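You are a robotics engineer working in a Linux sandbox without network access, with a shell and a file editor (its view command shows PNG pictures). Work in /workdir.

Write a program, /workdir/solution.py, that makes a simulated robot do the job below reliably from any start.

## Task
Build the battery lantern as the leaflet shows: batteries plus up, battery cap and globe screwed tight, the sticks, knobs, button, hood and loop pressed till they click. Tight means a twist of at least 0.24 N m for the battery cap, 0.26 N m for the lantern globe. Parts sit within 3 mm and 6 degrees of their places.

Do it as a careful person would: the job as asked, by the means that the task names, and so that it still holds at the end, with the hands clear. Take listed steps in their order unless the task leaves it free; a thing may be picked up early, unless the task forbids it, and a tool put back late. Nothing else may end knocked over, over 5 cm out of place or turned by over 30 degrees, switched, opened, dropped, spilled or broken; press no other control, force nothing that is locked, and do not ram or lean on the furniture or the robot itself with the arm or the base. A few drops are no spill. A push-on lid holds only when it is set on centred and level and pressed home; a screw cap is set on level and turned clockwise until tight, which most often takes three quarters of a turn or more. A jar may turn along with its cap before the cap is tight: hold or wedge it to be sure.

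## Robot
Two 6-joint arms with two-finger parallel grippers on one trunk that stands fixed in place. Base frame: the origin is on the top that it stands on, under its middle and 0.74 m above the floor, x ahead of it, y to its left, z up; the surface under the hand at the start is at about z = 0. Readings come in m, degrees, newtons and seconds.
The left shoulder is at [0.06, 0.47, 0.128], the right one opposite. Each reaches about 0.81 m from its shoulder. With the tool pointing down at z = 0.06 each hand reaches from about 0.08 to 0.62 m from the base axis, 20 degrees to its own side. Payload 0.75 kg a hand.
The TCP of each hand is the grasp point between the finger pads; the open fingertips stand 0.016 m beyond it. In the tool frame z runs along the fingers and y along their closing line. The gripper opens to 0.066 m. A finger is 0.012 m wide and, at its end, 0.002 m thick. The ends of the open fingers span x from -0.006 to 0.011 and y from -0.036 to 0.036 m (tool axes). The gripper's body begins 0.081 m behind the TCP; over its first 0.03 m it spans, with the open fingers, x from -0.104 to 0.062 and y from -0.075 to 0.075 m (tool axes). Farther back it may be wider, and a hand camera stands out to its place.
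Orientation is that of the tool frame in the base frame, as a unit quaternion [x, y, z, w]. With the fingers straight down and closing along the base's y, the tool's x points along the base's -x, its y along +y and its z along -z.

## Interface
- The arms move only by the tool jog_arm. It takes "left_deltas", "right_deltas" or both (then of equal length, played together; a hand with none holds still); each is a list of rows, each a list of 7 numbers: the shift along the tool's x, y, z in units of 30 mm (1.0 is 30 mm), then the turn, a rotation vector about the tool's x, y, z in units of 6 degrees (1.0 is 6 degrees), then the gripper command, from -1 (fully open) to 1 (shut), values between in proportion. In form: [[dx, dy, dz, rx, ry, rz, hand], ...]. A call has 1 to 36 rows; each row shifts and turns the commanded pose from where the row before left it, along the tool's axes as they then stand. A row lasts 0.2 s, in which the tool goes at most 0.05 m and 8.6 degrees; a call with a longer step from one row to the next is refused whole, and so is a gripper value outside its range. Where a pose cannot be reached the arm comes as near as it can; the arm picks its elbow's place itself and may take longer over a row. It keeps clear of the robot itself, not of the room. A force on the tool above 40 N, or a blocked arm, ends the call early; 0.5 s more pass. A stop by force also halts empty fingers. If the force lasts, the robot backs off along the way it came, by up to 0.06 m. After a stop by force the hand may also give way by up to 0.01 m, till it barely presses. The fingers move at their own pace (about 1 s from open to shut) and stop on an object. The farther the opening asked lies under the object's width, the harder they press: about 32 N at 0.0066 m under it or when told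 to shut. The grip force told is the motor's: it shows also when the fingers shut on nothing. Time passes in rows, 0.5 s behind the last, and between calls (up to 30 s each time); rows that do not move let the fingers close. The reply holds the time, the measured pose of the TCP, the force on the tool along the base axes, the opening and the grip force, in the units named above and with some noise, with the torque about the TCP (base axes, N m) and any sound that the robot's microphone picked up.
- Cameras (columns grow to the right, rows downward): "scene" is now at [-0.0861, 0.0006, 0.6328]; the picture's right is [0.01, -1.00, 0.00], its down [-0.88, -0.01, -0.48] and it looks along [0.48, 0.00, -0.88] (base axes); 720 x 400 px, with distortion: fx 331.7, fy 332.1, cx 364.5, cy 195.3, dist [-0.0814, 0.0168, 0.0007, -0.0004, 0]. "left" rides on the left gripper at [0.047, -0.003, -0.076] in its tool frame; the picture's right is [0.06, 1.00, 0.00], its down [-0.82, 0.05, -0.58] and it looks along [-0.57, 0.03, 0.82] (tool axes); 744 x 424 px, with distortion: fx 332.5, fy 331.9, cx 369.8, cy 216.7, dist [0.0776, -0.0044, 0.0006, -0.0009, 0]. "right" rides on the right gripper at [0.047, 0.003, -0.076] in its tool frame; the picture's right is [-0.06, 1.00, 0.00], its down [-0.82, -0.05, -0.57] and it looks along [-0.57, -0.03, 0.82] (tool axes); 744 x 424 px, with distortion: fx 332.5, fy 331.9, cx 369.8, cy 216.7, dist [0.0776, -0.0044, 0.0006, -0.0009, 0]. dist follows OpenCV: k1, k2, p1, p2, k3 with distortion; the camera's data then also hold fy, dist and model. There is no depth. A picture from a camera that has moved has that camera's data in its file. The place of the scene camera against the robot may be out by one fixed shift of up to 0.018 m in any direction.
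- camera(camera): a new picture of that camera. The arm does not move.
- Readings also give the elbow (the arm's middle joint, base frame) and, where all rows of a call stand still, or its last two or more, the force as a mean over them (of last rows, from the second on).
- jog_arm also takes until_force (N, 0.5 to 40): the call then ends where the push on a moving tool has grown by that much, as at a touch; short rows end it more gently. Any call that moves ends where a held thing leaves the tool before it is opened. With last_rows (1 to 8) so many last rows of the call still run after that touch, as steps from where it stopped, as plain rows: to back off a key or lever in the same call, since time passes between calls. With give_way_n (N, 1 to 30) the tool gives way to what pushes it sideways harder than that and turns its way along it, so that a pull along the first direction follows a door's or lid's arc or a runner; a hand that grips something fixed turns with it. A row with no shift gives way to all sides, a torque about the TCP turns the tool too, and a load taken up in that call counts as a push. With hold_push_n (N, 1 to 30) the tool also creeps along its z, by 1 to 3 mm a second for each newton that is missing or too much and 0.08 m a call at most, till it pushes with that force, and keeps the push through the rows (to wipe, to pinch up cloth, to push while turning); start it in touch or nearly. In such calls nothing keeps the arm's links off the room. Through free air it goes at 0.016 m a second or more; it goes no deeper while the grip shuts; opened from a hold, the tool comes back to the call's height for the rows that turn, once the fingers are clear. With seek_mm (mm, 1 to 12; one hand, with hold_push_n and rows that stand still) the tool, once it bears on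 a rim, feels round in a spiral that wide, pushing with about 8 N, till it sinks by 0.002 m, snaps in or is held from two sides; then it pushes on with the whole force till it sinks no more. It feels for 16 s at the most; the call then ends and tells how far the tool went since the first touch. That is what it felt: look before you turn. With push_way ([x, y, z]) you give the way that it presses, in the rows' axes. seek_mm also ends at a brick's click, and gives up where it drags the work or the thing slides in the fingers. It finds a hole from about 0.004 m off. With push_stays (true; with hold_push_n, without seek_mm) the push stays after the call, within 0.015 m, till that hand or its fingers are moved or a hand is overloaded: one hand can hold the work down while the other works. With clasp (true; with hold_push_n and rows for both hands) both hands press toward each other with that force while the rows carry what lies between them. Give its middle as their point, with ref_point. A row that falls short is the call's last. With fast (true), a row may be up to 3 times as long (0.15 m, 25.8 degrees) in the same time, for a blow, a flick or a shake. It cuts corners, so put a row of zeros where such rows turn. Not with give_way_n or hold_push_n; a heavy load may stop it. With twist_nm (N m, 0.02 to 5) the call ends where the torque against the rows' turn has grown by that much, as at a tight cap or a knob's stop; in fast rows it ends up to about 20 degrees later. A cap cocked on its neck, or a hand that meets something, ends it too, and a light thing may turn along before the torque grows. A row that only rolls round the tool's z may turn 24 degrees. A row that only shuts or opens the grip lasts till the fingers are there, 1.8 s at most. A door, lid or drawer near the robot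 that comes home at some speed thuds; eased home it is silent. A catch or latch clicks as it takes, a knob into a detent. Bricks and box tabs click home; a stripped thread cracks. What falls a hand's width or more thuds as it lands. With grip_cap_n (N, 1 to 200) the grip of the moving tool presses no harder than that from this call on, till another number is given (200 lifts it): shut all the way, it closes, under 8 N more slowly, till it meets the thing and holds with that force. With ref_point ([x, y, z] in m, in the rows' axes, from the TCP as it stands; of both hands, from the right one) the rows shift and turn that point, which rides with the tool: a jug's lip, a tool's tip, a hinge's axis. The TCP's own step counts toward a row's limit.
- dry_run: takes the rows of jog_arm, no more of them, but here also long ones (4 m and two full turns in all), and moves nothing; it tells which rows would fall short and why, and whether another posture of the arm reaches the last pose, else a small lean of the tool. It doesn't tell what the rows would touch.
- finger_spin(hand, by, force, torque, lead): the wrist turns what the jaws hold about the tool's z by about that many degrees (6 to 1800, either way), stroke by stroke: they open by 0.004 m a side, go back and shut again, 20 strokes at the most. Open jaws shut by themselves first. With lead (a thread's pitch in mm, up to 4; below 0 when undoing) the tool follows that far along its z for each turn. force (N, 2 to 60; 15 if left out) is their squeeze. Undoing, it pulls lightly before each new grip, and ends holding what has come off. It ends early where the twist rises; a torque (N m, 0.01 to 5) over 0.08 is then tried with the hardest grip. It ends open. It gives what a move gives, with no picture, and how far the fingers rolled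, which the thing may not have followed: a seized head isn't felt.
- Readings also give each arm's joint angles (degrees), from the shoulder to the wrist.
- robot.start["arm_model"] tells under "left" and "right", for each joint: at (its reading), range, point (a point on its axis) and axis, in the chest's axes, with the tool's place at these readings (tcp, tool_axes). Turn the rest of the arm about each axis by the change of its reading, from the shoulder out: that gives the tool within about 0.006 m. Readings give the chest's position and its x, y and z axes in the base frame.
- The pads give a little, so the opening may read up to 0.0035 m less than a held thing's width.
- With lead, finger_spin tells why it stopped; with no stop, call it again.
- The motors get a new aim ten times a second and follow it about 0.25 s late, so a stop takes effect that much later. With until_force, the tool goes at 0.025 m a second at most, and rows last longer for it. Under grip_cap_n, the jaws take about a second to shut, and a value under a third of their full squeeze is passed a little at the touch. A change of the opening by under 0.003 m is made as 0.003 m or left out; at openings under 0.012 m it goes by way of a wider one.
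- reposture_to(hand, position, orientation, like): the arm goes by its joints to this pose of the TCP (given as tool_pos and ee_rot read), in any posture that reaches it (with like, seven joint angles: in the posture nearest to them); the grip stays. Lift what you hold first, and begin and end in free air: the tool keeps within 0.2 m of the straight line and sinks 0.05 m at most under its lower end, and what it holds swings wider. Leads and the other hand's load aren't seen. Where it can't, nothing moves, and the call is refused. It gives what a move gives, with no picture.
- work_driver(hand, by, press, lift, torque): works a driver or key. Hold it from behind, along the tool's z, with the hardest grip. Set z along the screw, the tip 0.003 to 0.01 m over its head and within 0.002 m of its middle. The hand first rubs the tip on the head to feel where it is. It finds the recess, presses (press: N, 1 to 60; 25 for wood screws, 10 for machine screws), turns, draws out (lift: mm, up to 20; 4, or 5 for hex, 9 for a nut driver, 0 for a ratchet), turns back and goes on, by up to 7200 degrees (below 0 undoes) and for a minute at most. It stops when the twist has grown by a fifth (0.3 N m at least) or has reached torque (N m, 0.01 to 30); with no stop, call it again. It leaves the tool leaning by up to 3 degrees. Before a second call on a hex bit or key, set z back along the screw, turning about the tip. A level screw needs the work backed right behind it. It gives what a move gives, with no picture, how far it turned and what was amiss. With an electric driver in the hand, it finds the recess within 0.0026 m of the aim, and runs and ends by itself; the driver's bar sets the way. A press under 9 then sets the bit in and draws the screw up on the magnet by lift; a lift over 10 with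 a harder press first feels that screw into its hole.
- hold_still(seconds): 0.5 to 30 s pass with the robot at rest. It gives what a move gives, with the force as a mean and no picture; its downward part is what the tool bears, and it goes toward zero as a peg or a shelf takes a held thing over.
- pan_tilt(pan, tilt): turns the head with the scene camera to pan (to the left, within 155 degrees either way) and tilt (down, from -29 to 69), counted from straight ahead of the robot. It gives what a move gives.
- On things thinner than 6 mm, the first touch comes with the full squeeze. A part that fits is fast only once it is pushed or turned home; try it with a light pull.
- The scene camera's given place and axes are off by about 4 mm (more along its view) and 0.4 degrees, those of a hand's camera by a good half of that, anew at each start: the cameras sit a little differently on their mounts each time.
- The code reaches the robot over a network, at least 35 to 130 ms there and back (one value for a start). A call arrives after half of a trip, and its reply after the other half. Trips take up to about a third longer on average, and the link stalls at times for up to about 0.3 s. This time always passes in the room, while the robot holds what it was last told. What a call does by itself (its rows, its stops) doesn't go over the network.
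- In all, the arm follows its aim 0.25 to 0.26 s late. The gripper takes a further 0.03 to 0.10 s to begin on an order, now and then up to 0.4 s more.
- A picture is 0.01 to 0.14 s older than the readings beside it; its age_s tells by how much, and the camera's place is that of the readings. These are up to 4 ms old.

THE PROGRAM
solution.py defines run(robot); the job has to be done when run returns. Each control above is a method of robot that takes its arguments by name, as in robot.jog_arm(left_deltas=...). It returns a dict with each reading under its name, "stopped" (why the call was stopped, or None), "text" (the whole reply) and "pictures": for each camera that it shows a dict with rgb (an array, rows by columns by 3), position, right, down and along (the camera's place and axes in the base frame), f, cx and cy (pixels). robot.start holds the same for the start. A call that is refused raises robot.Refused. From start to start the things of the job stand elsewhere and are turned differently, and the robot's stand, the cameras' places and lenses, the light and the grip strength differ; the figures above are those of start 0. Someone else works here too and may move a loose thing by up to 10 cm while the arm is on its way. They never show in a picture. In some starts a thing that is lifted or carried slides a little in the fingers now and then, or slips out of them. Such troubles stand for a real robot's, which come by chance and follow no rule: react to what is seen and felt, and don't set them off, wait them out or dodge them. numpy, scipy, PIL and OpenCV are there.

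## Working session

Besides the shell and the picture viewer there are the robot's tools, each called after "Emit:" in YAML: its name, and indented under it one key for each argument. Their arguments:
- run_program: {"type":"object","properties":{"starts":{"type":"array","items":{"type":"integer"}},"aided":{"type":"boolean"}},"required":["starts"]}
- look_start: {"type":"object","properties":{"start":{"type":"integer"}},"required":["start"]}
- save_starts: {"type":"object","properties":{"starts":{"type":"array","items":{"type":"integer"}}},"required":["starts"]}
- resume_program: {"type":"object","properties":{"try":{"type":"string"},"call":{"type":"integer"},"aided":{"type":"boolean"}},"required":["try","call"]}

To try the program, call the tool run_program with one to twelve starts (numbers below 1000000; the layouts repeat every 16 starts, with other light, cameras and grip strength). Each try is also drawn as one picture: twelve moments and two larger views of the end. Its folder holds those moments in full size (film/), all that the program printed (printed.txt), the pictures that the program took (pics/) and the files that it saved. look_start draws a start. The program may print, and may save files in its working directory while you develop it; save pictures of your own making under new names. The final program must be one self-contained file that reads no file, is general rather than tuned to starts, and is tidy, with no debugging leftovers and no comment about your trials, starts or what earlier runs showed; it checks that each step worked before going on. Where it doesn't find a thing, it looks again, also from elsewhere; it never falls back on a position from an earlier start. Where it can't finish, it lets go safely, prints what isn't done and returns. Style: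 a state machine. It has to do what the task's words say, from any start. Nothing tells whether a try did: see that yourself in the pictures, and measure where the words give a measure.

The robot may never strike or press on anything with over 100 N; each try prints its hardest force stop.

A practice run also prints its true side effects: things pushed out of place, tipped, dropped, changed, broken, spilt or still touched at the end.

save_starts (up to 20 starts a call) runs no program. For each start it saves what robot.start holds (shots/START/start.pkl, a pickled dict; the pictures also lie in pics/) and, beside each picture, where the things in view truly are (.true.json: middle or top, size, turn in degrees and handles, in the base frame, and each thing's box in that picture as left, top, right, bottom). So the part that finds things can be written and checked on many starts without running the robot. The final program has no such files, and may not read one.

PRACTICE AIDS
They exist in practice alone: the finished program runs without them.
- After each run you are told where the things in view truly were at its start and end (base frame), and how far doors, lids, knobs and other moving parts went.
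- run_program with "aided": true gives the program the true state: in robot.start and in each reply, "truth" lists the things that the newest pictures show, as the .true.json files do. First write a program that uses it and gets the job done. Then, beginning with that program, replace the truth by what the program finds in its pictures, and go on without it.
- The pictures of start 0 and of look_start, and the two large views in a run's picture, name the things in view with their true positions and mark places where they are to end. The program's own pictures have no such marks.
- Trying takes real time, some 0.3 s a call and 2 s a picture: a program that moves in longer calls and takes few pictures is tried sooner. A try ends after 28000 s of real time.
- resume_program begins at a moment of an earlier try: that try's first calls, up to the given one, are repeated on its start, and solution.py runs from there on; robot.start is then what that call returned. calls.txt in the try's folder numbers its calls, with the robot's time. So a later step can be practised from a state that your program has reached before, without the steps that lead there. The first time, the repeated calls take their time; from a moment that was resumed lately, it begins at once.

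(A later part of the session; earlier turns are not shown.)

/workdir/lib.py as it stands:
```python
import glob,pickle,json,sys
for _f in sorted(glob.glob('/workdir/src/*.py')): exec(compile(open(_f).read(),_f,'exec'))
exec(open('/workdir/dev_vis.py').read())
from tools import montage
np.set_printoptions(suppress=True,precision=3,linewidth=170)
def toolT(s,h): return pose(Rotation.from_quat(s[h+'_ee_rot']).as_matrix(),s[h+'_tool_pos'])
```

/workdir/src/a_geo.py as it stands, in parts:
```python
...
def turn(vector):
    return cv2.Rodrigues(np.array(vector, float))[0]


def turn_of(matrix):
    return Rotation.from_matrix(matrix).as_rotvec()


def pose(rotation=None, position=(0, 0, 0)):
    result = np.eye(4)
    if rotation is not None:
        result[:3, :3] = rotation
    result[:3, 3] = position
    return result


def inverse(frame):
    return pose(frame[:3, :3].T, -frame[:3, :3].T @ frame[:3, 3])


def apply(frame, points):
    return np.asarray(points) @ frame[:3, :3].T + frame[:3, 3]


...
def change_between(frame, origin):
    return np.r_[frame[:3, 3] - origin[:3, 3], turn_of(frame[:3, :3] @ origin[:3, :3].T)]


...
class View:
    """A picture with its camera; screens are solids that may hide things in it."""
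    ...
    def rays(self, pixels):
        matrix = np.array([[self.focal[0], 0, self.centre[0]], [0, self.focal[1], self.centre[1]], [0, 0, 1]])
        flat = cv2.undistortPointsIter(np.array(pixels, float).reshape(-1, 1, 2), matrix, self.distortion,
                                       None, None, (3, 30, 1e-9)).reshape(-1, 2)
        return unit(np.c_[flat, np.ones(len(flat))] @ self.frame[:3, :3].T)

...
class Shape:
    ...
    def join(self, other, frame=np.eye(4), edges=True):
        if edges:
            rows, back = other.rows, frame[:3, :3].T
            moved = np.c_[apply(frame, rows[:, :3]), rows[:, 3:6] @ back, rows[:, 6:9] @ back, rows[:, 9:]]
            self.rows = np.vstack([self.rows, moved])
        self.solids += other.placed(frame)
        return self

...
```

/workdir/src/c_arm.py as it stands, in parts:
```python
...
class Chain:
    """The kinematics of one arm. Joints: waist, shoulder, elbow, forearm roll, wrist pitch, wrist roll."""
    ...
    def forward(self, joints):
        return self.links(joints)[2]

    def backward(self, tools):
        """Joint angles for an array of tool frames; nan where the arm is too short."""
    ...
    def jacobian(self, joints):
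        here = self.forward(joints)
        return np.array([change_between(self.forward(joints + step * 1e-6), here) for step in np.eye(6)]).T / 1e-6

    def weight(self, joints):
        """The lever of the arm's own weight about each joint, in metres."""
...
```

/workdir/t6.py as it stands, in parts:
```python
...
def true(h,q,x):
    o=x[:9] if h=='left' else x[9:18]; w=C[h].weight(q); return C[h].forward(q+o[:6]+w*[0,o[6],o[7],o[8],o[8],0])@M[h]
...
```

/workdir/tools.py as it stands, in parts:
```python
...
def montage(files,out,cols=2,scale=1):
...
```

```bash
cd /workdir; cat xlib.py; cat t6.py; cat t7.py; cat tools.py
```

```text
import numpy as np, cv2, pickle, time
from scipy.spatial.transform import Rotation as Rot
np.set_printoptions(suppress=True,precision=4,linewidth=160)
def down(yaw=0,pitch=0,roll=0):
    R0=np.array([[-1,0,0],[0,1,0],[0,0,-1.]])
    return Rot.from_euler('z',yaw,degrees=True).as_matrix()@Rot.from_euler('y',-pitch,degrees=True).as_matrix()@R0@Rot.from_euler('z',roll,degrees=True).as_matrix()
class B:
    def __init__(s,robot):
        s.r=robot; s.last=robot.start; s.cmd={h:s.pose(h) for h in('left','right')}; s.g={'left':-1,'right':-1}; s.log=[]; s.shots=[]
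    def pose(s,h):
        return np.array(s.last[h+'_tool_pos']),Rot.from_quat(s.last[h+'_ee_rot']).as_matrix()
    def path(s,h,pts,quiet=False,**kw):
        rows=[]; p0,R0=s.cmd[h]
        for p,R in pts:
            p=np.array(p,float)
            rv=Rot.from_matrix(R0.T@R).as_rotvec()
            n=int(max(1,np.ceil(np.linalg.norm(p-p0)/0.04),np.ceil(np.degrees(np.linalg.norm(rv))/8)))
            for i in range(n):
                Ri=R0@Rot.from_rotvec(rv*i/n).as_matrix()
                rows.append([*(Ri.T@(p-p0)/n/0.03),*(np.degrees(rv)/n/6),s.g[h]])
            p0,R0=p,R
        rows=[[float(x) for x in r] for r in rows]
        t=time.time()
        for k in range(0,len(rows),36):
            s.last=s.r.jog_arm(**{h+'_deltas':rows[k:k+36]},**kw)
        s.cmd[h]=(p,R)
        pm,Rm=s.pose(h)
        s.log.append((h,p,R,{k:v for k,v in s.last.items() if k not in('pictures',)}))
        if not quiet: print('move',h,p,'err mm',np.round((pm-p)*1000,1),'deg',np.round(Rot.from_matrix(Rm@R.T).as_rotvec(degrees=True),2),'F',s.last[h+'_force'],s.last['stopped'],'dt',round(time.time()-t,2),'t',s.last['t'])
    def move(s,h,p,R,**kw): s.path(h,[(p,R)],**kw)
    def shot(s,c,tag=''):
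        r=s.r.camera(camera=c)
        s.shots.append(dict(cam=c,tag=tag,pic=r['pictures'][c],state={k:v for k,v in s.last.items() if k!='pictures'},truth=r.get('truth')))
    def save(s):
        pickle.dump(dict(log=s.log,shots=s.shots,start=s.r.start),open('data.pkl','wb'))
def look_pose(T,R,d,ang=22):
    a=np.radians(ang); c=np.array([0.047,0,-0.076]); v=np.array([-np.sin(a),0,np.cos(a)])
    return np.array(T)-R@(c+d*v)
def reach(h,p,R):
    w=np.array(p)-0.2*R[:,2]; return np.linalg.norm(w-np.array([0.06,0.47 if h=='left' else -0.47,0.128]))
from m_parts import *
d=pickle.load(open('runs/005_start0/data.pkl','rb')); S=d['shots']; C={h:Chain(d['start'],h) for h in('left','right')}
NOM={'left':np.array([[0.0601,-0.8164,-0.5744,0.0471],[0.9982,0.0493,0.0344,-0.0028],[0.0002,-0.5754,0.8178,-0.0751],[0,0,0,1]]),'right':np.array([[-0.0601,-0.8163,-0.5745,0.047],[0.9982,-0.0493,-0.0343,0.0028],[-0.0003,-0.5755,0.8178,-0.077],[0,0,0,1]])}
for h in NOM: u,_,vt=np.linalg.svd(NOM[h][:3,:3]); NOM[h][:3,:3]=u@vt
M={}
for h in C:
    vs=[View(s['pic']) for s in S if s['cam']==h][:6]
    for v in vs: v.frame=np.eye(4)
    f=Fit(fingers(66),vs,inverse(NOM[h]),spread(3,.25),scales=(12,9,6,4,3,2,1,1)); M[h]=inverse(f.frame); print(h,f.quality,show(change_between(M[h],NOM[h])))
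T0=pose(None,[.315,-.03,0]); obs=[]
for s in S:
    h=s['cam']; v=s['view']=View(s['pic']); Tt=v.frame@inverse(NOM[h]); s['q']=C[h].backward(Tt); v.frame=Tt@M[h]; v.screens=finger_solids(66).placed(Tt)
    if s['tag']=='foot':
        f=Fit(foot(GF),v,T0,spread(10,3),search=35,scales=(6,5,4,3,2,1.5,1,1)); obs.append((h,s['q'],inverse(v.frame)@f.frame))
def true(h,q,x):
    o=x[:9] if h=='left' else x[9:18]; w=C[h].weight(q); return C[h].forward(q+o[:6]+w*[0,o[6],o[7],o[8],o[8],0])@M[h]
def res(x):
    r=[]
    for h,q,X in obs:
        X=X.copy(); X[:3,3]*=1+x[22]; r.append(show(change_between(true(h,q,x)@X,nudged(T0,np.r_[x[18:21],0,0,x[21]])))*0+change_between(true(h,q,x)@X,nudged(T0,np.r_[x[18:21],0,0,x[21]]))/[3e-4,3e-4,3e-4,.002,.002,.002])
    return np.r_[np.ravel(r),x/np.r_[[.03]*6,[.02]*3,[.03]*6,[.02]*3,[5e-4]*3,.003,.02]]
o=least_squares(res,np.zeros(23),x_scale=.01); x=o.x; print(x[:18].reshape(2,9)/DEG,x[18:]*1e3); print((o.fun[:len(obs)*6].reshape(-1,6)*[.3,.3,.3,.115,.115,.115]).std(0))
for s in S:
    h=s['cam']; v=s['view']; v.frame=true(h,s['q'],x); v.screens=finger_solids(66).placed(v.frame@inverse(M[h]))
pickle.dump([(s['tag'],s['pic'],s['view'].frame,s['view'].screens) for s in S],open('tmp/cal005.pkl','wb'))
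from m_parts import *
S=pickle.load(open('tmp/cal005.pkl','rb')); V={}
for tag,pic,fr,sc in S:
    v=View(pic); v.frame=fr; v.screens=sc; V.setdefault(tag,[]).append(v)
def lying(c,yaw,tilt,zc):
    R=turn([0,0,yaw*DEG])@turn([tilt*DEG,0,0]); return pose(R,np.array(c)-R[:,2]*zc)
T=dict(white=[.334,.102,0],black=[.153,.135,0],red=[.344,.369,0],bat=[.265,.136,0],rack=[.407,.22,.011],ring=[.407,-.18,0],refl=[.273,-.155,0],cap=[.121,-.089,0],hood=[.329,-.369,0])
T={k:pose(None,p) for k,p in T.items()}; T['globe']=lying([.189,.02,.028],-8,90,.044); T['loop']=lying([.088,.31,.006],2,103,.0205); T['cap'][:3,:3]=turn([0,0,(-106+90)*DEG])
ims=[]; out={}
for k,(b,G,free) in P.items():
    cov=spread(3,.3) if k not in('globe','loop') else spread(3,3)
    fs=[Fit(b(G),v,T[k],cov,search=12) for v in V[k]]
    print(k,[show(change_between(f.frame,T[k]))[:3] for f in fs])
    f=Fit(b(G),V[k],T[k],cov,start=fs[0].frame)
    G,Ts=calib(b,G,free.split(),[V[k]],[f.frame],cov,T0s=[T[k]],scales=(4,3,3,2,2,1.5,1,1)); print('   ',show(change_between(Ts[0],T[k]))); out[k]=G
    ims.append(overlay(b(G),V[k][1],Ts[0],330))
montage(ims,'tmp/a.png',4)
import cv2, numpy as np, sys
def montage(files,out,cols=2,scale=1):
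    ims=[cv2.imread(f) if isinstance(f,str) else f for f in files]
    h=max(i.shape[0] for i in ims); w=max(i.shape[1] for i in ims)
    rows=(len(ims)+cols-1)//cols
    M=np.zeros((rows*h,cols*w,3),np.uint8)
    for k,i in enumerate(ims):
        M[(k//cols)*h:(k//cols)*h+i.shape[0],(k%cols)*w:(k%cols)*w+i.shape[1]]=i
    if scale!=1: M=cv2.resize(M,None,fx=scale,fy=scale,interpolation=cv2.INTER_CUBIC)
    cv2.imwrite(out,M)
```

```bash
cd /workdir; ls start0/pics shots/0 shots/0/pics runs/005_start0 | head -60; python -c "
import json
d=json.load(open('shots/0/pics/000_scene.true.json'))
print(type(d))
for x in (d if isinstance(d,list) else d.items()): print(x)
" | cut -c1-330
```

```text
runs/005_start0:
calls.txt
data.pkl
film
film.png
pics
printed.txt
solution.py

shots/0:
pics
start.pkl

shots/0/pics:
000_left.json
000_left.png
000_left.true.json
000_right.json
000_right.png
000_right.true.json
000_scene.json
000_scene.png
000_scene.true.json

start0/pics:
000_left.json
000_left.png
000_right.json
000_right.png
000_scene.json
000_scene.png
<class 'dict'>
('time_s', 0.0)
('things', [{'name': 'battery', 'centre': [0.265, 0.136, 0.025], 'size': [0.014, 0.014, 0.05], 'yaw': -92.0, 'tilt': 0, 'foot_top_z': [0.0, 0.05], 'box': [301, 171, 311, 188]}, {'name': 'battery', 'centre': [0.117, 0.061, 0.025], 'size': [0.014, 0.014, 0.05], 'yaw': 13.0, 'tilt': 0, 'foot_top_z': [0.0, 0.05], 'box': [332, 237, 3
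```

View /workdir/start0/pics/000_scene.png

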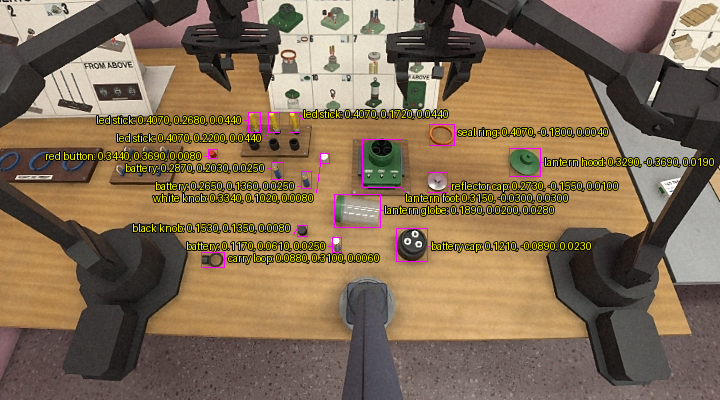

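```bash
cd /workdir; python -c "
import json
d=json.load(open('shots/0/pics/000_scene.true.json'))
for x in d['things']: print({k:v for k,v in x.items() if k!='box'})
print([k for k in d])
" | cut -c1-420; python - <<'E'
import json,glob
for s in range(16):
    T={}
    for f in glob.glob(f'/workdir/shots/{s}/pics/*.true.json'):
        for x in json.load(open(f))['things']:
            T[(x['name'],tuple(x['centre']))]=x
    out=[]
    for (n,c),x in sorted(T.items()):
        if 'stick' in n: continue
        out.append(f"{n.split()[-1][:4] if 'knob' not in n and 'cap' not in n else n[:5]}({int(c[0]*1000)},{int(c[1]*1000)}"+(f";{int(x['yaw'])}" if n in('carry loop','lantern globe') else '')+')')
    print(s,' '.join(out))
E
```

```text
{'name': 'battery', 'centre': [0.265, 0.136, 0.025], 'size': [0.014, 0.014, 0.05], 'yaw': -92.0, 'tilt': 0, 'foot_top_z': [0.0, 0.05]}
{'name': 'battery', 'centre': [0.117, 0.061, 0.025], 'size': [0.014, 0.014, 0.05], 'yaw': 13.0, 'tilt': 0, 'foot_top_z': [0.0, 0.05]}
{'name': 'battery', 'centre': [0.287, 0.203, 0.025], 'size': [0.014, 0.014, 0.05], 'yaw': -106.0, 'tilt': 0, 'foot_top_z': [0.0, 0.05]}
{'name': 'seal ring', 'centre': [0.407, -0.18, 0.004], 'size': [0.058, 0.057, 0.008], 'yaw': -34.0, 'tilt': 0, 'foot_top_z': [0.0, 0.008]}
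{'name': 'reflector cap', 'centre': [0.273, -0.155, 0.01], 'size': [0.044, 0.044, 0.02], 'yaw': -167.0, 'tilt': 0, 'foot_top_z': [0.0, 0.02]}
{'name': 'battery cap', 'centre': [0.121, -0.089, 0.023], 'size': [0.058, 0.058, 0.045], 'yaw': -106.0, 'tilt': 0, 'foot_top_z': [0.0, 0.045]}
{'name': 'led stick', 'centre': [0.407, 0.268, 0.044], 'size': [0.013, 0.013, 0.066], 'yaw': -90.0, 'tilt': 0, 'foot_top_z': [0.011, 0.077]}
{'name': 'led stick', 'centre': [0.407, 0.22, 0.044], 'size': [0.013, 0.013, 0.066], 'yaw': -90.0, 'tilt': 0, 'foot_top_z': [0.011, 0.077]}
{'name': 'led stick', 'centre': [0.407, 0.172, 0.044], 'size': [0.013, 0.013, 0.066], 'yaw': -90.0, 'tilt': 0, 'foot_top_z': [0.011, 0.077]}
{'name': 'lantern globe', 'centre': [0.189, 0.02, 0.028], 'size': [0.057, 0.056, 0.088], 'yaw': -8.0, 'tilt': 90, 'foot_top_z': [-0.001, 0.056]}
{'name': 'lantern hood', 'centre': [0.329, -0.369, 0.019], 'size': [0.072, 0.072, 0.037], 'yaw': 7.0, 'tilt': 0, 'foot_top_z': [0.0, 0.037]}
{'name': 'carry loop', 'centre': [0.088, 0.31, 0.006], 'size': [0.031, 0.018, 0.041], 'yaw': 2.0, 'tilt': 103, 'foot_top_z': [-0.009, 0.022]}
{'name': 'black knob', 'centre': [0.153, 0.135, 0.008], 'size': [0.019, 0.019, 0.015], 'yaw': 168.0, 'tilt': 0, 'foot_top_z': [0.0, 0.015]}
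{'name': 'red button', 'centre': [0.344, 0.369, 0.008], 'size': [0.015, 0.015, 0.015], 'yaw': -72.0, 'tilt': 0, 'foot_top_z': [0.0, 0.015]}
{'name': 'white knob', 'centre': [0.334, 0.102, 0.008], 'size': [0.019, 0.019, 0.015], 'yaw': 27.0, 'tilt': 0, 'foot_top_z': [0.0, 0.015]}
{'name': 'lantern foot', 'centre': [0.315, -0.03, 0.03], 'size': [0.088, 0.112, 0.048], 'yaw': -90.0, 'tilt': 0, 'foot_top_z': [0.006, 0.054]}
['time_s', 'things']
0 batt(117,61) batt(265,136) batt(287,203) batte(121,-89) black(153,135) loop(88,310;2) foot(315,-30) glob(189,20;-8) hood(329,-369) butt(344,369) refle(273,-155) ring(407,-180) white(334,102)
1 batt(175,73) batt(336,98) batt(380,312) batte(331,-120) black(379,194) loop(130,-109;76) foot(215,-30) glob(237,-230;-124) hood(415,-400) butt(74,39) refle(-1,-215) ring(33,-105) white(28,181)
2 batt(185,472) batt(431,-2) batt(486,402) batte(304,-86) black(245,194) loop(305,202;148) foot(315,70) glob(197,77;-36) hood(286,-212) butt(584,320) refle(421,-85) ring(226,-340) white(295,334)
3 batt(180,126) batt(203,161) batt(211,-121) batte(279,113) black(198,262) loop(457,81;-43) foot(315,-30) glob(129,10;143) hood(186,-362) butt(394,-179) refle(333,-320) ring(157,-268) white(537,236)
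4 batt(107,301) batt(214,175) batt(425,4) batte(471,-248) black(263,235) loop(503,296;135) foot(315,70) glob(330,-240;-153) hood(91,-310) butt(444,180) refle(87,-92) ring(167,-38) white(429,114)
5 batt(415,51) batt(416,285) batt(480,325) batte(104,-20) black(249,270) loop(223,358;-4) foot(265,20) glob(342,-124;67) hood(107,-118) butt(142,81) refle(111,-337) ring(262,-261) white(144,287)
6 batt(114,17) batt(278,43) batt(450,-5) batte(331,-273) black(206,253) loop(166,208;-89) foot(315,-130) glob(383,-542;177) hood(245,-494) butt(239,-3) refle(351,-436) ring(192,-185) white(140,-63)
7 batt(111,326) batt(266,138) batt(352,244) batte(157,-70) black(255,51) loop(192,51;-70) foot(315,-30) glob(433,-116;-138) hood(433,-273) butt(461,-15) refle(279,-266) ring(172,-343) white(127,21)
8 batt(159,209) batt(254,237) batt(385,115) batte(99,-32) black(161,275) loop(293,140;-157) glob(108,112;-40) hood(368,-199) butt(239,104) refle(118,-202) ring(215,-119) white(170,381) loop(291,531)
9 batt(226,-56) batt(362,103) batt(398,138) batte(164,-29) black(341,-139) loop(248,217;58) glob(246,-318;120) hood(277,-463) leaf(523,-190) butt(348,-222) refle(236,-617) ring(52,-201) white(222,112)
10 batt(305,268) batt(314,99) batt(452,312) batte(110,24) black(450,190) loop(341,47;69) foot(315,-30) glob(297,-163;139) hood(143,-231) butt(232,126) refle(418,-177) ring(333,-279) white(463,68)
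11 batt(303,136) batt(310,7) batt(410,105) batte(375,-357) black(41,192) loop(231,21;22) foot(265,-130) glob(119,-18;11) hood(265,-479) butt(422,192) refle(399,-79) ring(141,-300) white(310,276)
12 batt(191,173) batt(213,44) batt(261,37) batte(144,-222) black(318,6) loop(53,285;141) glob(319,-114;177) hood(285,-359) leaf(504,-82) butt(497,194) refle(178,-394) ring(276,-248) white(131,43)
13 batt(188,165) batt(240,466) batt(436,149) batte(349,174) black(139,293) loop(246,301;-42) glob(150,-293;87) hood(403,-145) driv(265,-625) butt(290,397) refle(161,-215) ring(241,-145) white(309,240)
14 batt(231,256) batt(267,127) batt(428,260) batte(169,-303) black(307,67) loop(101,-56;0) foot(315,-130) glob(293,-32;69) hood(50,-291) butt(225,-154) refle(267,-275) ring(569,-382) white(164,-136)
15 batt(124,339) batt(270,167) batt(518,289) batte(210,-347) black(290,117) loop(187,324;112) foot(315,-30) glob(349,-151;144) hood(273,-471) butt(336,77) refle(172,-64) ring(404,-456) white(457,362)
```

```bash
cd /workdir; ls runs runs/*/ | head -50; cat > t8.py <<'E'
from lib import *
for run in sorted(glob.glob('runs/*/data.pkl')):
    d=pickle.load(open(run,'rb')); 
    if 'log' not in d: continue
    for side in('left','right'):
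        C=Chain(d['start'],side); X=[];Y=[];W=[]
        for h,p,R,s in d['log']:
            if h!=side: continue
            T=toolT(s,h); q=C.backward(T); qc=C.backward(pose(R,p))
            if not np.isfinite(qc).all() or abs(q-qc).max()>3*DEG: continue
            tau=C.jacobian(q).T@np.r_[s[h+'_force'],s[h+'_torque']]
            X.append(q-qc);Y.append(tau);W.append(C.weight(q))
        if len(X)<12: continue
        X,Y,W=map(np.array,(X,Y,W)); print(run,side,len(X))
        for j in range(6):
            A=np.c_[X[:,j],np.ones(len(X)),W[:,j]]; c=np.linalg.lstsq(A,Y[:,j],rcond=None)[0]; r=Y[:,j]-A@c
            print('  ',j,c,'res Nm',r.std().round(3),'=deg',(r.std()/abs(c[0])/DEG).round(3),'tau range',Y[:,j].min().round(2),Y[:,j].max().round(2),'d',(X[:,j].min()/DEG).round(2),(X[:,j].max()/DEG).round(2))
E
python t8.py
```

```text
runs:
002_start1
003_start0
004_start0
005_start0
006_start0
006_start4

runs/002_start1/:
pics

runs/003_start0/:
calls.txt
film
film.png
pics
printed.txt
solution.py

runs/004_start0/:
calls.txt
data.pkl
film
film.png
pics
printed.txt
solution.py

runs/005_start0/:
calls.txt
data.pkl
film
film.png
pics
printed.txt
solution.py

runs/006_start0/:
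calls.txt
data.pkl
film
film.png
pics
printed.txt
solution.py

runs/006_start4/:
calls.txt
data.pkl
film
runs/004_start0/data.pkl right 73
   0 [13.45  -0.045  0.   ] res Nm 0.305 =deg 1.301 tau range -0.76 0.83 d -0.46 0.46
   1 [ -3.3    14.116 -23.919] res Nm 0.371 =deg 6.446 tau range -1.4 0.71 d -0.79 1.44
   2 [ 65.165 -16.349  57.193] res Nm 0.353 =deg 0.31 tau range -1.24 1.6 d -1.23 0.85
   3 [ -390.488    -0.028 -4109.809] res Nm 0.121 =deg 0.018 tau range -0.34 0.3 d -0.31 0.04
   4 [-48.075   0.182 125.489] res Nm 0.494 =deg 0.589 tau range -0.87 2.13 d -0.32 0.56
   5 [ 5.358 -0.007  0.   ] res Nm 0.028 =deg 0.301 tau range -0.07 0.19 d -0.36 0.6
runs/005_start0/data.pkl left 16
   0 [15.619 -0.012  0.   ] res Nm 0.132 =deg 0.483 tau range -0.41 0.32 d -0.49 0.24
   1 [10.314 -0.455  0.934] res Nm 0.206 =deg 1.147 tau range -0.51 0.69 d -0.69 1.28
   2 [-16.039  -0.1    -0.736] res Nm 0.346 =deg 1.237 tau range -0.78 0.86 d -0.71 0.21
   3 [ 3.43  -0.043  2.266] res Nm 0.069 =deg 1.154 tau range -0.18 0.16 d -0.97 1.69
   4 [29.02  -0.181 -4.828] res Nm 0.203 =deg 0.4 tau range -0.63 0.54 d -0.34 0.59
   5 [1.03  0.013 0.   ] res Nm 0.03 =deg 1.682 tau range -0.06 0.06 d -1.4 0.74
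runs/005_start0/data.pkl right 28
   0 [16.68  -0.075  0.   ] res Nm 0.224 =deg 0.771 tau range -0.45 0.42 d -0.41 0.54
   1 [-2.647 -0.517  0.968] res Nm 0.319 =deg 6.914 tau range -0.6 0.55 d -0.95 1.34
   2 [46.705  1.392 -5.079] res Nm 0.481 =deg 0.59 tau range -1.01 1.21 d -0.88 1.47
   3 [ 3.058 -0.033 -1.637] res Nm 0.103 =deg 1.926 tau range -0.25 0.22 d -1.13 1.43
   4 [-19.433   0.06   -9.508] res Nm 0.416 =deg 1.225 tau range -0.91 1.05 d -0.76 0.39
   5 [ 0.758 -0.007  0.   ] res Nm 0.028 =deg 2.142 tau range -0.06 0.05 d -1.48 1.07
```

```bash
cd /workdir; cat > t9.py <<'E'
from m_parts import *
d=pickle.load(open('runs/006_start0/data.pkl','rb')); S=d['shots']
ims=[]
for i,s in enumerate(S):
    print(i,s['cam'],s['tag'],[ (h,np.round(s['state'][h+'_tool_pos'],3),np.round(toolT(s['state'],h)[:3,:3].T,2).tolist(),s['state'][h+'_width']) for h in('left','right')] if i>=6 else '')
for i in (6,7,8):
    s=S[i]; v=View(s['pic']); o='left' if s['cam']=='right' else 'right'; T=toolT(s['state'],o)
    im=(255*(v.image[...,::-1]/255.)**.5).astype(np.uint8).copy()
    ims.append(im[::-1,::-1])
montage(ims,'tmp/a.png',2)
E
python t9.py
```

```text
0 right fing 
1 right fing 
2 right fing 
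3 right fing 
4 right fing 
5 right fing 
6 left side [('left', array([0.259, 0.092, 0.196]), [[0.01, 0.65, -0.76], [1.0, 0.0, 0.01], [0.01, -0.76, -0.65]], 0.066), ('right', array([ 0.262, -0.043,  0.16 ]), [[-1.0, 0.01, -0.01], [0.01, 1.0, 0.0], [0.01, -0.0, -1.0]], 0.0259)]
7 left side [('left', array([0.259, 0.092, 0.196]), [[0.0, 0.65, -0.76], [1.0, 0.0, 0.01], [0.01, -0.76, -0.65]], 0.066), ('right', array([ 0.262, -0.041,  0.161]), [[-0.01, -1.0, -0.0], [-1.0, 0.01, -0.01], [0.01, -0.0, -1.0]], 0.0259)]
8 left side [('left', array([0.259, 0.092, 0.196]), [[0.0, 0.65, -0.76], [1.0, 0.0, 0.01], [0.01, -0.76, -0.65]], 0.066), ('right', array([ 0.262, -0.04 ,  0.161]), [[1.0, -0.01, 0.01], [-0.01, -1.0, -0.0], [0.01, 0.0, -1.0]], 0.0259)]
```

View /workdir/tmp/a.png

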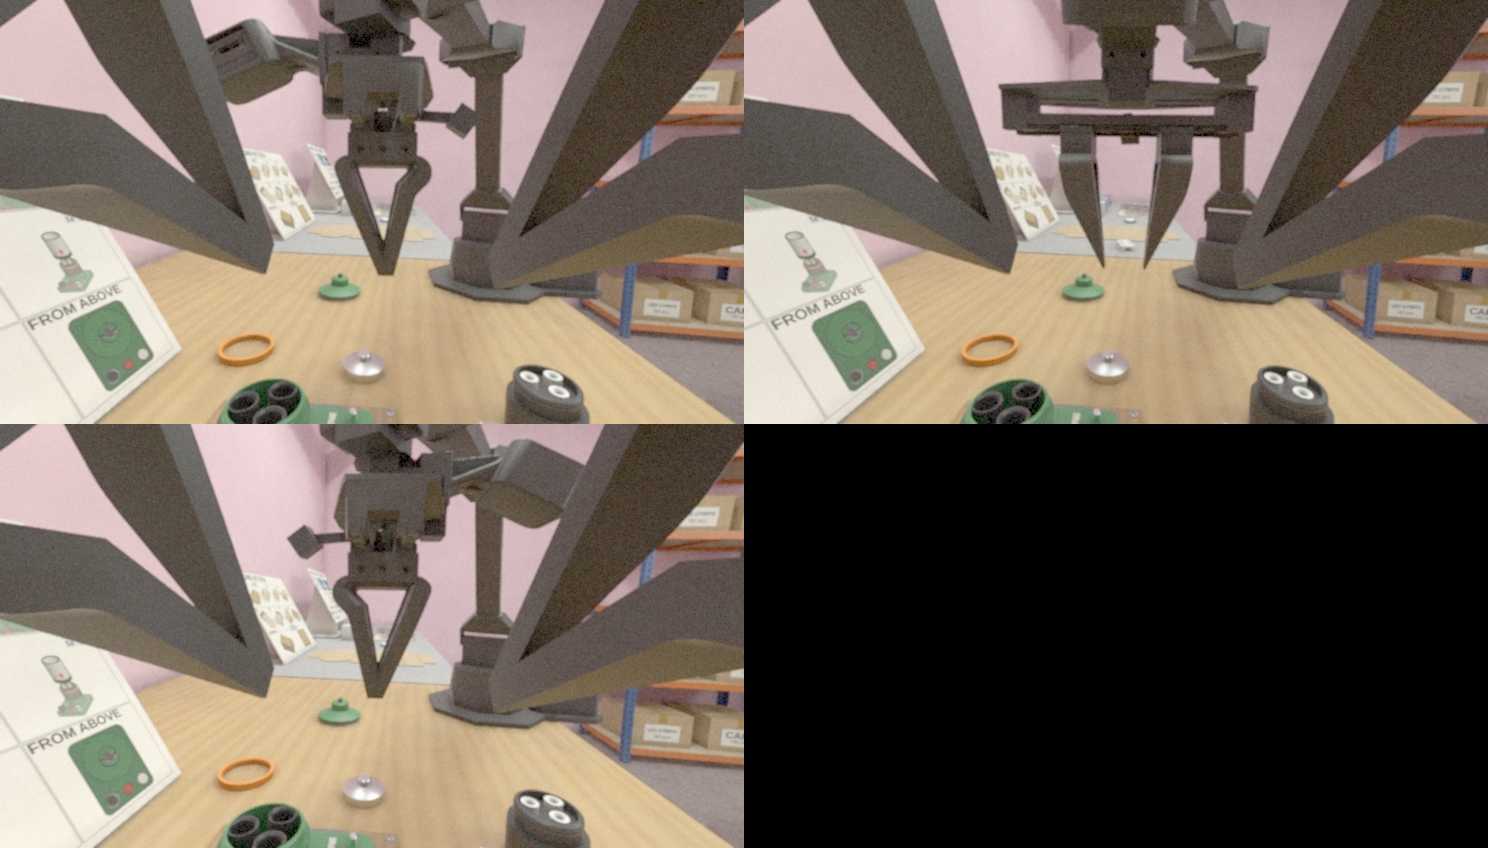

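```bash
cd /workdir; cat > t9.py <<'E'
from m_parts import *
d=pickle.load(open('runs/006_start0/data.pkl','rb')); S=d['shots']
def bp(i,pts,axis,offs):
    s=S[i]; v=View(s['pic']); T=toolT(s['state'],'right'); out=[]
    for (u,w),o in zip(pts,offs):
        r=v.rays([[743-u,423-w]])[0]@T[:3,:3]; e=apply(inverse(T),v.eye); o=o*np.sign(e[axis])*MM
        out.append((e+r*(o-e[axis])/r[axis])/MM)
    out=np.array(out); return (out-out[0]*[1,1,1]+[2.7 if axis==1 else out[0][0],out[0][1] if axis==1 else 0,16]).round(0)
print(bp(6,[(387,274),(478,121),(461,139),(431,172),(336,168),(430,112),(326,112),(428,58),(237,104),(205,37),(275,90),(320,70),(255,20),(320,2),(415,5)],1,[13,0,0,25,25,75,75,75,15,15,15,0,15,15,15]))
print(bp(7,[(379,267),(256,86),(262,128),(512,88),(508,130),(316,165),(448,165),(358,60),(410,60),(322,20),(452,20),(340,230),(420,230)],0,[0,25,25,25,25,15,15,15,15,10,10,8,8]))
E
python t9.py
```

```text
[[   3.   13.   16.]
 [  56.    0.  -84.]
 [  46.    0.  -73.]
 [  25.   25.  -50.]
 [ -31.   25.  -50.]
 [  17.   75.  -75.]
 [ -28.   75.  -74.]
 [  15.   75.  -97.]
 [ -94.   15.  -87.]
 [-112.   15. -124.]
 [ -71.   15.  -96.]
 [ -47.    0. -113.]
 [ -83.   15. -135.]
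 [ -44.   15. -146.]
 [  11.   15. -145.]]
[[   0.    0.   16.]
 [ -25.  -75.  -94.]
 [ -25.  -72.  -70.]
 [ -25.   69.  -97.]
 [ -25.   69.  -74.]
 [ -15.  -42.  -51.]
 [ -15.   39.  -54.]
 [ -15.  -18. -113.]
 [ -15.   13. -114.]
 [ -10.  -41. -137.]
 [ -10.   36. -138.]
 [  -8.  -26.   -9.]
 [  -8.   25.  -12.]]
```

```bash
cd /workdir; cat > src/d_motion.py <<'E'

class Link:
    """The robot's controls, with the newest readings and the sounds heard so far."""

    def __init__(self, robot):
        self.robot, self.state, self.clicks = robot, robot.start, 0

    def call(self, control, **arguments):
        self.state = getattr(self.robot, control)(**arguments)
        return self.state

    def picture(self, camera):
        return self.robot.camera(camera=camera)["pictures"][camera]


class Arm:
    """One arm with soft joints. Joint angles are as read; tool frames are true ones, as far as the flaws are known."""

    PLAY = np.array([0.38, 0.7, 0.55, 0.25, 0.35, 0.4]) * DEG
    SAG = np.array([0, 0.5, -0.3, 0, 0.1, 0]) * DEG
    FINE = np.array([0.06, 0.06, 0.06, 0.12, 0.12, 0.3]) * DEG

    def __init__(self, link, side):
        self.link, self.side = link, side
        self.chain = Chain(link.state, side)
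        self.flaws = np.zeros(9)
        self.grip = -1.0
        self.dragged = np.zeros(6)
        self.play = self.PLAY.copy()
        self.aim, self.sag = self.joints, np.zeros(6)

    def read(self, name):
        return np.array(self.link.state[f"{self.side}_{name}"], float)

    @property
    def joints(self):
        return self.chain.backward(pose(Rotation.from_quat(self.read("ee_rot")).as_matrix(), self.read("tool_pos")))

    @property
    def tool(self):
        return self.tool_at(self.joints)

    def bend(self, joints, flaws):
        return flaws[:6] + self.chain.weight(joints) * np.r_[0, flaws[6:9], flaws[8], 0]

    def tool_at(self, joints, flaws=None):
        return self.chain.forward(joints + self.bend(joints, self.flaws if flaws is None else flaws))

    def joints_for(self, tools):
        joints = self.chain.backward(tools)
        return joints - self.bend(joints - self.flaws[:6], self.flaws)

    def rows(self, aims, pace):
        """The rows that lead through the given joint aims, and the aim after each row."""
        rows, passed = [], [self.aim]
        for aim in aims:
            start = passed[-1]
            frames = self.chain.forward(np.linspace(start, aim, 9))
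            steps = np.array([change_between(b, a) for a, b in zip(frames, frames[1:])])
            count = 8 * max(np.linalg.norm(steps[:, :3], axis=1).max() / 0.047, np.linalg.norm(steps[:, 3:], axis=1).max() / (8.2 * DEG))
            passed += list(np.linspace(start, aim, max(1, int(np.ceil(count / pace))) + 1)[1:])
        frames = self.chain.forward(np.array(passed))
        for before, after in zip(frames, frames[1:]):
            step = inverse(before) @ after
            rows.append([*(step[:3, 3] / 0.03).tolist(), *(turn_of(step[:3, :3]) / (6 * DEG)).tolist(), self.grip])
        return rows, passed[1:]

    def send(self, aims, pace=1.0, **options):
        """Leads the command through joint aims. Returns why the robot stopped, if it did."""
        rows, passed = self.rows(aims, pace)
        for first in range(0, len(rows), 36):
            reply = self.link.call("jog_arm", **{f"{self.side}_deltas": rows[first:first + 36]}, **options)
            if reply["stopped"]:
                self.forget()
                return reply["stopped"]
        self.aim = passed[-1]
        return None

    def forget(self):
        self.aim, self.sag, self.dragged = self.joints - self.SAG, self.SAG.copy(), np.zeros(6)

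    def follow(self, path, pace=1.0):
        """Goes through joint angles in free air, leading each joint by its play, and rests in the middle of the play."""
        here, aims, ways = self.joints, [], np.zeros(6)
        before = here
        for joints in path:
            moving = abs(joints - before) > self.FINE
            ways = np.where(moving, np.sign(joints - before), ways)
            before = np.where(moving, joints, before)
            aims.append(before + ways * self.play - self.sag)
        stopped = self.send(aims + [aims[-1]] * 2 + [before - self.sag], pace)
        if not stopped:
            short = (before - self.joints) * ways
            turned = (ways * self.dragged < 0) & (abs(before - here) < 2 * DEG)
            short += (ways != 0) * (abs(self.joints - here) < 0.04 * DEG) * 0.05 * DEG
            widen = turned * (np.clip(self.play + short / 2, 0.3 * self.PLAY, 2 * self.PLAY) - self.play)
            self.play += widen
            self.sag -= ways * (short - widen)
            self.dragged = np.where(ways != 0, ways, self.dragged)
        return stopped

E
cat > build.py <<'E'
import glob,sys
parts=[open(f).read() for f in sorted(glob.glob('/workdir/src/*.py'))]
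for f in sys.argv[1:]: parts.append(open(f).read())
open('/workdir/solution.py','w').write('\n'.join(p.rstrip('\n')+'\n' for p in parts))
E
mkdir -p exp; cat > exp/e1.py <<'E'
import pickle
np.set_printoptions(suppress=True,precision=2,linewidth=170)
def down(yaw=0,pitch=0):
    return turn([0,0,yaw*DEG])@turn([0,-pitch*DEG,0])@np.diag([-1.,1,-1])
def run(robot):
    L=Link(robot); A=Arm(L,'right'); log=[]
    rng=np.random.default_rng(0)
    for p,yaw in [((.3,-.3,.15),0),((.33,-.05,.12),40),((.33,-.05,.10),40),((.2,-.25,.1),-30),((.45,-.3,.1),60),((.28,-.3,.09),0)]:
        T=pose(down(yaw),p); q=A.joints_for(T)
        for k in range(5):
            A.follow([q]); print(k,'err',change_between(A.tool,T)[:3]*1e3,(A.joints-q)/DEG,'play',A.play/DEG,'t',L.state['t'])
        L.call('hold_still',seconds=3); print('  3s',change_between(A.tool,T)[:3]*1e3,'sag',A.sag/DEG)
    A.grip=1.0
    p=np.array([.28,-.3,.04]); A.follow([A.joints_for(pose(down(0),p))])
    for k in range(16):
        p[2]-=.005; q=A.joints_for(pose(down(0),p)); st=A.send([q-A.sag]*3); s=L.state
        log.append((A.aim.copy(),A.joints,A.read('force'),A.read('torque')))
        print(int(p[2]*1e3),A.tool[:3,3]*1e3,(A.aim+A.sag-A.joints)/DEG,A.read('force'),A.chain.jacobian(A.joints).T@np.r_[A.read('force'),A.read('torque')],st)
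        if st or abs(A.read('force')[2])>28: break
    print(s['text'])
    p[2]=.1; A.send([A.joints_for(pose(down(0),p))])
    pickle.dump(log,open('data.pkl','wb'))
E
python build.py exp/e1.py
```

```text
(no output)
```

Emit:
run_program:
  starts: [4]

```text
start 4: the program ran to its end; ended at 82 s after 46 calls; force stops 1, the hardest at 47 N; side effects: none; picture: runs/007_start4/film.png
truly, at the start (base frame, m): battery middle [0.425, 0.004, 0.025], turned 154.0 degrees; battery middle [0.214, 0.175, 0.025], turned 141.0 degrees; battery middle [0.107, 0.301, 0.025], turned -54.0 degrees; seal ring middle [0.167, -0.038, 0.004], turned -1.0 degrees; reflector cap middle [0.087, -0.092, 0.01], turned -16.0 degrees; battery cap middle [0.471, -0.248, 0.023], turned 72.0 degrees; led stick middle [0.407, 0.368, 0.044], turned -90.0 degrees; led stick middle [0.407, 0.32, 0.044], turned -90.0 degrees; led stick middle [0.407, 0.272, 0.044], turned -90.0 degrees; lantern globe middle [0.33, -0.24, 0.028], turned -153.0 degrees; lantern hood middle [0.091, -0.31, 0.019], turned -141.0 degrees; carry loop middle [0.503, 0.296, 0.006], turned 135.0 degrees; black knob middle [0.263, 0.235, 0.008], turned 108.0 degrees; red button middle [0.444, 0.18, 0.008], turned 175.0 degrees; white knob middle [0.429, 0.114, 0.008], turned 143.0 degrees; lantern foot middle [0.315, 0.07, 0.03], turned -90.0 degrees
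truly, at the end (base frame, m): battery middle [0.425, 0.004, 0.025], turned 154.0 degrees; battery middle [0.214, 0.175, 0.025], turned 141.0 degrees; battery middle [0.107, 0.301, 0.025], turned -54.0 degrees; seal ring middle [0.167, -0.038, 0.004], turned -1.0 degrees; reflector cap middle [0.087, -0.092, 0.01], turned -16.0 degrees; battery cap middle [0.471, -0.248, 0.023], turned 72.0 degrees; led stick middle [0.407, 0.368, 0.044], turned -90.0 degrees; led stick middle [0.407, 0.32, 0.044], turned -90.0 degrees; led stick middle [0.407, 0.272, 0.044], turned -90.0 degrees; lantern globe middle [0.33, -0.24, 0.028], turned -153.0 degrees; lantern hood middle [0.091, -0.31, 0.019], turned -141.0 degrees; carry loop middle [0.503, 0.296, 0.006], turned 135.0 degrees; black knob middle [0.263, 0.235, 0.008], turned 108.0 degrees; red button middle [0.444, 0.18, 0.008], turned 175.0 degrees; white knob middle [0.429, 0.114, 0.008], turned 143.0 degrees; lantern foot middle [0.315, 0.07, 0.03], turned -90.0 degrees
0.31 -0.12] play [0.27 0.61 0.23 0.22 0.26 0.31] t 63.5
3 err [1.3 0.7 2.9] [ 0.01 -0.44 -0.16 -0.09 -0.06 -0.3 ] play [0.27 0.39 0.31 0.22 0.26 0.31] t 64.9
4 err [ 0.  -0.4  0.6] [ 0.03 -0.22  0.1  -0.16 -0.06 -0.46] play [0.27 0.5  0.31 0.22 0.26 0.31] t 66.3
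  3s [-0.1 -0.4  0.7] sag [-0.21 -0.38  0.27  0.5  -0.23 -0.1 ]
35 [ 282.5 -298.1   39.5] [-0.22  0.56  0.44  0.41 -0.23 -0.36] [ 0.9 -0.2  1.8] [-0.26 -0.53 -0.63 -0.06 -0.1   0.06] None
30 [ 282.1 -298.1   33.3] [-0.27  0.45  0.27  0.42  0.05 -0.31] [-0.1  0.3  0.5] [ 0.08 -0.11 -0.12  0.05  0.01 -0.  ] None
25 [ 282.1 -297.8   29. ] [-0.31  0.54  0.35  0.42 -0.12 -0.37] [ 0.5 -0.3  1.2] [-0.17 -0.33 -0.33 -0.07 -0.02  0.02] None
20 [ 283.  -297.4   23.7] [-0.2   0.39  0.46  0.3  -0.01 -0.07] [-0.4 -0.6 -0.6] [-0.09  0.26  0.43  0.    0.16  0.03] None
15 [ 282.8 -296.1   18.2] [-0.31  0.31  0.45  0.05  0.23  0.11] [-0.6  0.8  1.2] [ 0.29 -0.29 -0.22  0.11  0.04 -0.01] None
9 [ 283.  -295.8   14.8] [-0.28  0.47  0.68 -0.05 -0.25  0.21] [-2.8 -0.9 12. ] [ 0.26 -3.   -1.37  0.12  0.6   0.03] None
4 [ 283.  -295.9   14.6] [-0.26  1.26  0.94 -0.05 -1.31  0.23] [-7.  -5.2 25.9] [-0.01 -6.2  -1.85  0.06  1.8   0.07] None
0 [ 282.5 -295.1   15.1] [0. 0. 0. 0. 0. 0.] [-1.1  0.2  0.5] [ 0.24 -0.05  0.21  0.13  0.16  0.  ] stopped in row 3 (right hand): the force on the tool passed its limit at 47 N (the readings are from after the stop); the commanded pose is now the measured one
t: 80.6
left_tool_pos: [0.3496, 0.2289, 0.2201]
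left_ee_rot: [0.003, 1.0, 0.009, -0.008]
left_force: [0.3, 0.8, 0.6]
left_mean force: [-0.34, 0.15, 0.11]
left_torque: [-0.02, 0.01, -0.01]
left_width: 0.066
left_finger_force: 0.1
left_joint angles: [39.9, 4.2, 0.0, 86.3, -0.2, 90.7, 39.5]
left_elbow: [0.1231, 0.4179, 0.4231]
right_tool_pos: [0.2825, -0.2951, 0.0151]
right_ee_rot: [-0.005, 1.0, 0.006, 0.006]
right_force: [-1.1, 0.2, 0.5]
right_mean force: [-10.76, -9.21, 39.1]
right_torque: [0.01, 0.02, 0.0]
right_width: 0.0
right_finger_force: 0.1
right_joint angles: [38.1, 1.4, 0.0, 133.4, 0.2, 44.2, 37.2]
right_elbow: [0.1129, -0.4291, 0.426]
right joints allow a turn about the tool's z of: [130.0, -210.0]
chest position: [0.0001, -0.0, 0.128]
chest axes: [[1.0, 0.0, 0.0], [0.0, 1.0, 0.0], [0.0, 0.0, 1.0]]
head pan, tilt: [-4.9, 53.2]
stops so far: 1, the hardest at 47 N
stopped in row 3 (right hand): the force on the tool passed its limit at 47 N (the readings are from after the stop); the commanded pose is now the measured one
```

```bash
cd /workdir; head -36 runs/007_start4/printed.txt
```

```text
0 err [-1.3 -0.8 -0.6] [-0.3  -0.47  0.59  0.49 -0.46 -0.33] play [0.38 0.7  0.55 0.25 0.35 0.4 ] t 2.4
1 err [-1.1  1.3 -1.2] [0.19 0.22 0.01 0.21 0.05 0.25] play [0.28 0.59 0.56 0.25 0.33 0.27] t 3.8
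2 err [ 0.1 -0.9 -0.1] [-0.18  0.09 -0.07  0.04  0.23  0.15] play [0.19 0.63 0.56 0.25 0.33 0.27] t 5.2
3 err [0.4 0.1 0.7] [-0.17 -0.16  0.02  0.22 -0.16 -0.12] play [0.3  0.63 0.55 0.25 0.25 0.27] t 6.5
4 err [-0.8  0.6 -1.5] [ 0.07  0.31 -0.02  0.18  0.15 -0.32] play [0.3  0.48 0.55 0.25 0.18 0.27] t 7.9
  3s [-0.7  0.6 -1.3] sag [-0.34 -0.31  0.61  0.43 -0.44 -0.2 ]
0 err [-3.2  1.9 -2.2] [ 0.7   0.22  0.05 -0.69 -0.03  0.4 ] play [0.3  0.48 0.55 0.25 0.18 0.27] t 13.8
1 err [ 2.8 -2.5 -0.1] [-0.5   0.21 -0.34  0.18  0.56 -0.29] play [0.11 0.61 0.55 0.16 0.18 0.27] t 15.2
2 err [ 1.7 -1.4  0.4] [-0.23  0.18 -0.38 -0.05  0.52 -0.36] play [0.23 0.61 0.74 0.13 0.46 0.27] t 16.6
3 err [ 1.2 -0.1 -0.2] [-0.09  0.19 -0.27 -0.09  0.16 -0.31] play [0.23 0.61 0.74 0.13 0.46 0.43] t 17.9
4 err [-0.5  1.2 -0.3] [ 0.16  0.23 -0.33 -0.09  0.17  0.55] play [0.23 0.61 0.74 0.13 0.46 0.43] t 19.3
  3s [-0.4  1.6  0.1] sag [ 0.01  0.74 -0.13 -0.19  0.19  0.3 ]
0 err [-1.8 -1.3  2. ] [ 0.06 -0.58  0.59  0.09 -0.08 -0.46] play [0.26 0.9  0.74 0.13 0.46 0.2 ] t 24.2
1 err [0.5 2.3 3.5] [ 0.06 -0.15 -0.43  0.09 -0.07 -0.31] play [0.26 0.9  0.52 0.13 0.46 0.36] t 25.6
2 err [-0.   0.4 -0.5] [ 0.05  0.02  0.06 -0.07 -0.17  0.33] play [0.26 0.9  0.49 0.13 0.46 0.36] t 27.0
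3 err [-0.3  0.6 -0.3] [ 0.03  0.03  0.    0.09 -0.1  -0.48] play [0.26 0.9  0.49 0.13 0.51 0.12] t 28.3
4 err [ 0.   1.3 -0.2] [ 0.06  0.    0.03  0.04 -0.36 -0.19] play [0.26 0.9  0.49 0.13 0.51 0.21] t 29.7
  3s [0.1 1.4 0.1] sag [ 0.04  0.34  0.26 -0.19  0.06 -0.09]
0 err [-1.6  0.8  1.9] [ 0.3  -0.98  0.55  0.13 -0.73  0.15] play [0.11 0.9  0.49 0.13 0.51 0.21] t 36.2
1 err [ 0.4 -0.4 -1.5] [-0.08  0.74 -0.4  -0.06  0.6   0.22] play [0.11 0.53 0.29 0.13 0.21 0.21] t 37.6
2 err [1.5 0.9 2.9] [-0.16 -0.45 -0.18 -0.01 -0.1   0.11] play [0.19 0.3  0.38 0.13 0.16 0.21] t 39.0
3 err [-0.7  0.1  0.1] [ 0.03 -0.11  0.09  0.16 -0.05  0.23] play [0.19 0.36 0.38 0.13 0.16 0.21] t 40.4
4 err [-0.2  1.2 -0.1] [ 0.13  0.04 -0.01  0.08 -0.24  0.36] play [0.19 0.36 0.38 0.13 0.16 0.21] t 41.8
  3s [-0.1  1.3  0. ] sag [ 0.07 -0.52  0.61 -0.18 -0.42  0.06]
0 err [-1.7  0.7 -1.3] [-0.23  0.2  -0.03  0.91  0.39 -0.27] play [0.19 0.36 0.38 0.13 0.16 0.21] t 48.9
1 err [ 0.1  2.4 -1. ] [-0.1   0.17 -0.04  0.87 -0.26 -0.49] play [0.24 0.47 0.38 0.13 0.1  0.21] t 50.3
2 err [ 0.7  0.1 -0.9] [ 0.03  0.17 -0.07 -0.12 -0.11 -0.19] play [0.24 0.47 0.38 0.13 0.16 0.31] t 51.7
3 err [ 0.3  0.  -0.8] [ 0.04  0.09  0.02 -0.12 -0.13 -0.18] play [0.24 0.47 0.36 0.22 0.16 0.31] t 53.1
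4 err [-1.4  0.2 -0.5] [ 0.07  0.11 -0.06  0.07  0.42 -0.05] play [0.24 0.47 0.36 0.22 0.16 0.31] t 54.4
  3s [-0.9  0.4  0.2] sag [-0.18  0.26  0.58  0.6   0.15 -0.3 ]
0 err [3.4 2.8 3.5] [ 0.19 -0.44 -0.29 -0.26 -0.69  0.2 ] play [0.24 0.47 0.36 0.22 0.16 0.31] t 60.8
1 err [-1.  -0.8  1. ] [ 0.06 -0.29  0.09 -0.1   0.27  0.22] play [0.27 0.61 0.36 0.22 0.1  0.31] t 62.1
2 err [ 1.1 -0.9 -0.1] [-0.25  0.27 -0.27 -0.05  0.31 -0.12] play [0.27 0.61 0.23 0.22 0.26 0.31] t 63.5
3 err [1.3 0.7 2.9] [ 0.01 -0.44 -0.16 -0.09 -0.06 -0.3 ] play [0.27 0.39 0.31 0.22 0.26 0.31] t 64.9
4 err [ 0.  -0.4  0.6] [ 0.03 -0.22  0.1  -0.16 -0.06 -0.46] play [0.27 0.5  0.31 0.22 0.26 0.31] t 66.3
  3s [-0.1 -0.4  0.7] sag [-0.21 -0.38  0.27  0.5  -0.23 -0.1 ]
```

```bash
cd /workdir; head -c 900 runs/007_start4/calls.txt; cat > exp/e2.py <<'E'
import pickle
np.set_printoptions(suppress=True,precision=2,linewidth=170)
def down(yaw=0,pitch=0):
    return turn([0,0,yaw*DEG])@turn([0,-pitch*DEG,0])@np.diag([-1.,1,-1])
def run(robot):
    L=Link(robot); A=Arm(L,'right'); log=[]
    q=A.joints_for(pose(down(30),(.33,-.05,.12))); A.send([q])
    def rec(tag): log.append((tag,L.state['t'],A.aim.copy(),A.joints,A.read('joint angles')))
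    rec('s')
    for k in range(6): A.send([q]); rec('z')
    for d in [1]*12+[-1]*24+[1]*24:
        q=q+d*.1*DEG*np.array([1,1,-1,1,1,1]); A.send([q]); rec('all')
    for d in [1]*6+[-1]*14+[1]*14:
        q=q+d*.1*DEG*np.array([1,0,0,0,0,0]); A.send([q]); rec('w')
    for d in [-1]*20:
        q=q+d*.1*DEG*np.array([0,1,0,0,0,0]); A.send([q]); rec('w')
    pickle.dump(log,open('data.pkl','wb'))
E
python build.py exp/e2.py
```

```text
1 2.4 s jog_arm
2 3.8 s jog_arm
3 5.2 s jog_arm
4 6.5 s jog_arm
5 7.9 s jog_arm
6 11.4 s hold_still
7 13.8 s jog_arm
8 15.2 s jog_arm
9 16.6 s jog_arm
10 17.9 s jog_arm
11 19.3 s jog_arm
12 22.9 s hold_still
13 24.2 s jog_arm
14 25.6 s jog_arm
15 27.0 s jog_arm
16 28.3 s jog_arm
17 29.7 s jog_arm
18 33.3 s hold_still
19 36.2 s jog_arm
20 37.6 s jog_arm
21 39.0 s jog_arm
22 40.4 s jog_arm
23 41.8 s jog_arm
24 45.4 s hold_still
25 48.9 s jog_arm
26 50.3 s jog_arm
27 51.7 s jog_arm
28 53.1 s jog_arm
29 54.4 s jog_arm
30 58.0 s hold_still
31 60.8 s jog_arm
32 62.1 s jog_arm
33 63.5 s jog_arm
34 64.9 s jog_arm
35 66.3 s jog_arm
36 69.8 s hold_still
37 71.4 s jog_arm
38 72.5 s jog_arm
39 73.7 s jog_arm
40 74.9 s jog_arm
41 76.0 s jog_arm
42 77.2 s jog_arm
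43 78.4 s jog_arm
44 79.6 s jog_arm
45 80.6 s jog_arm
46 81.6 s jog_arm
```

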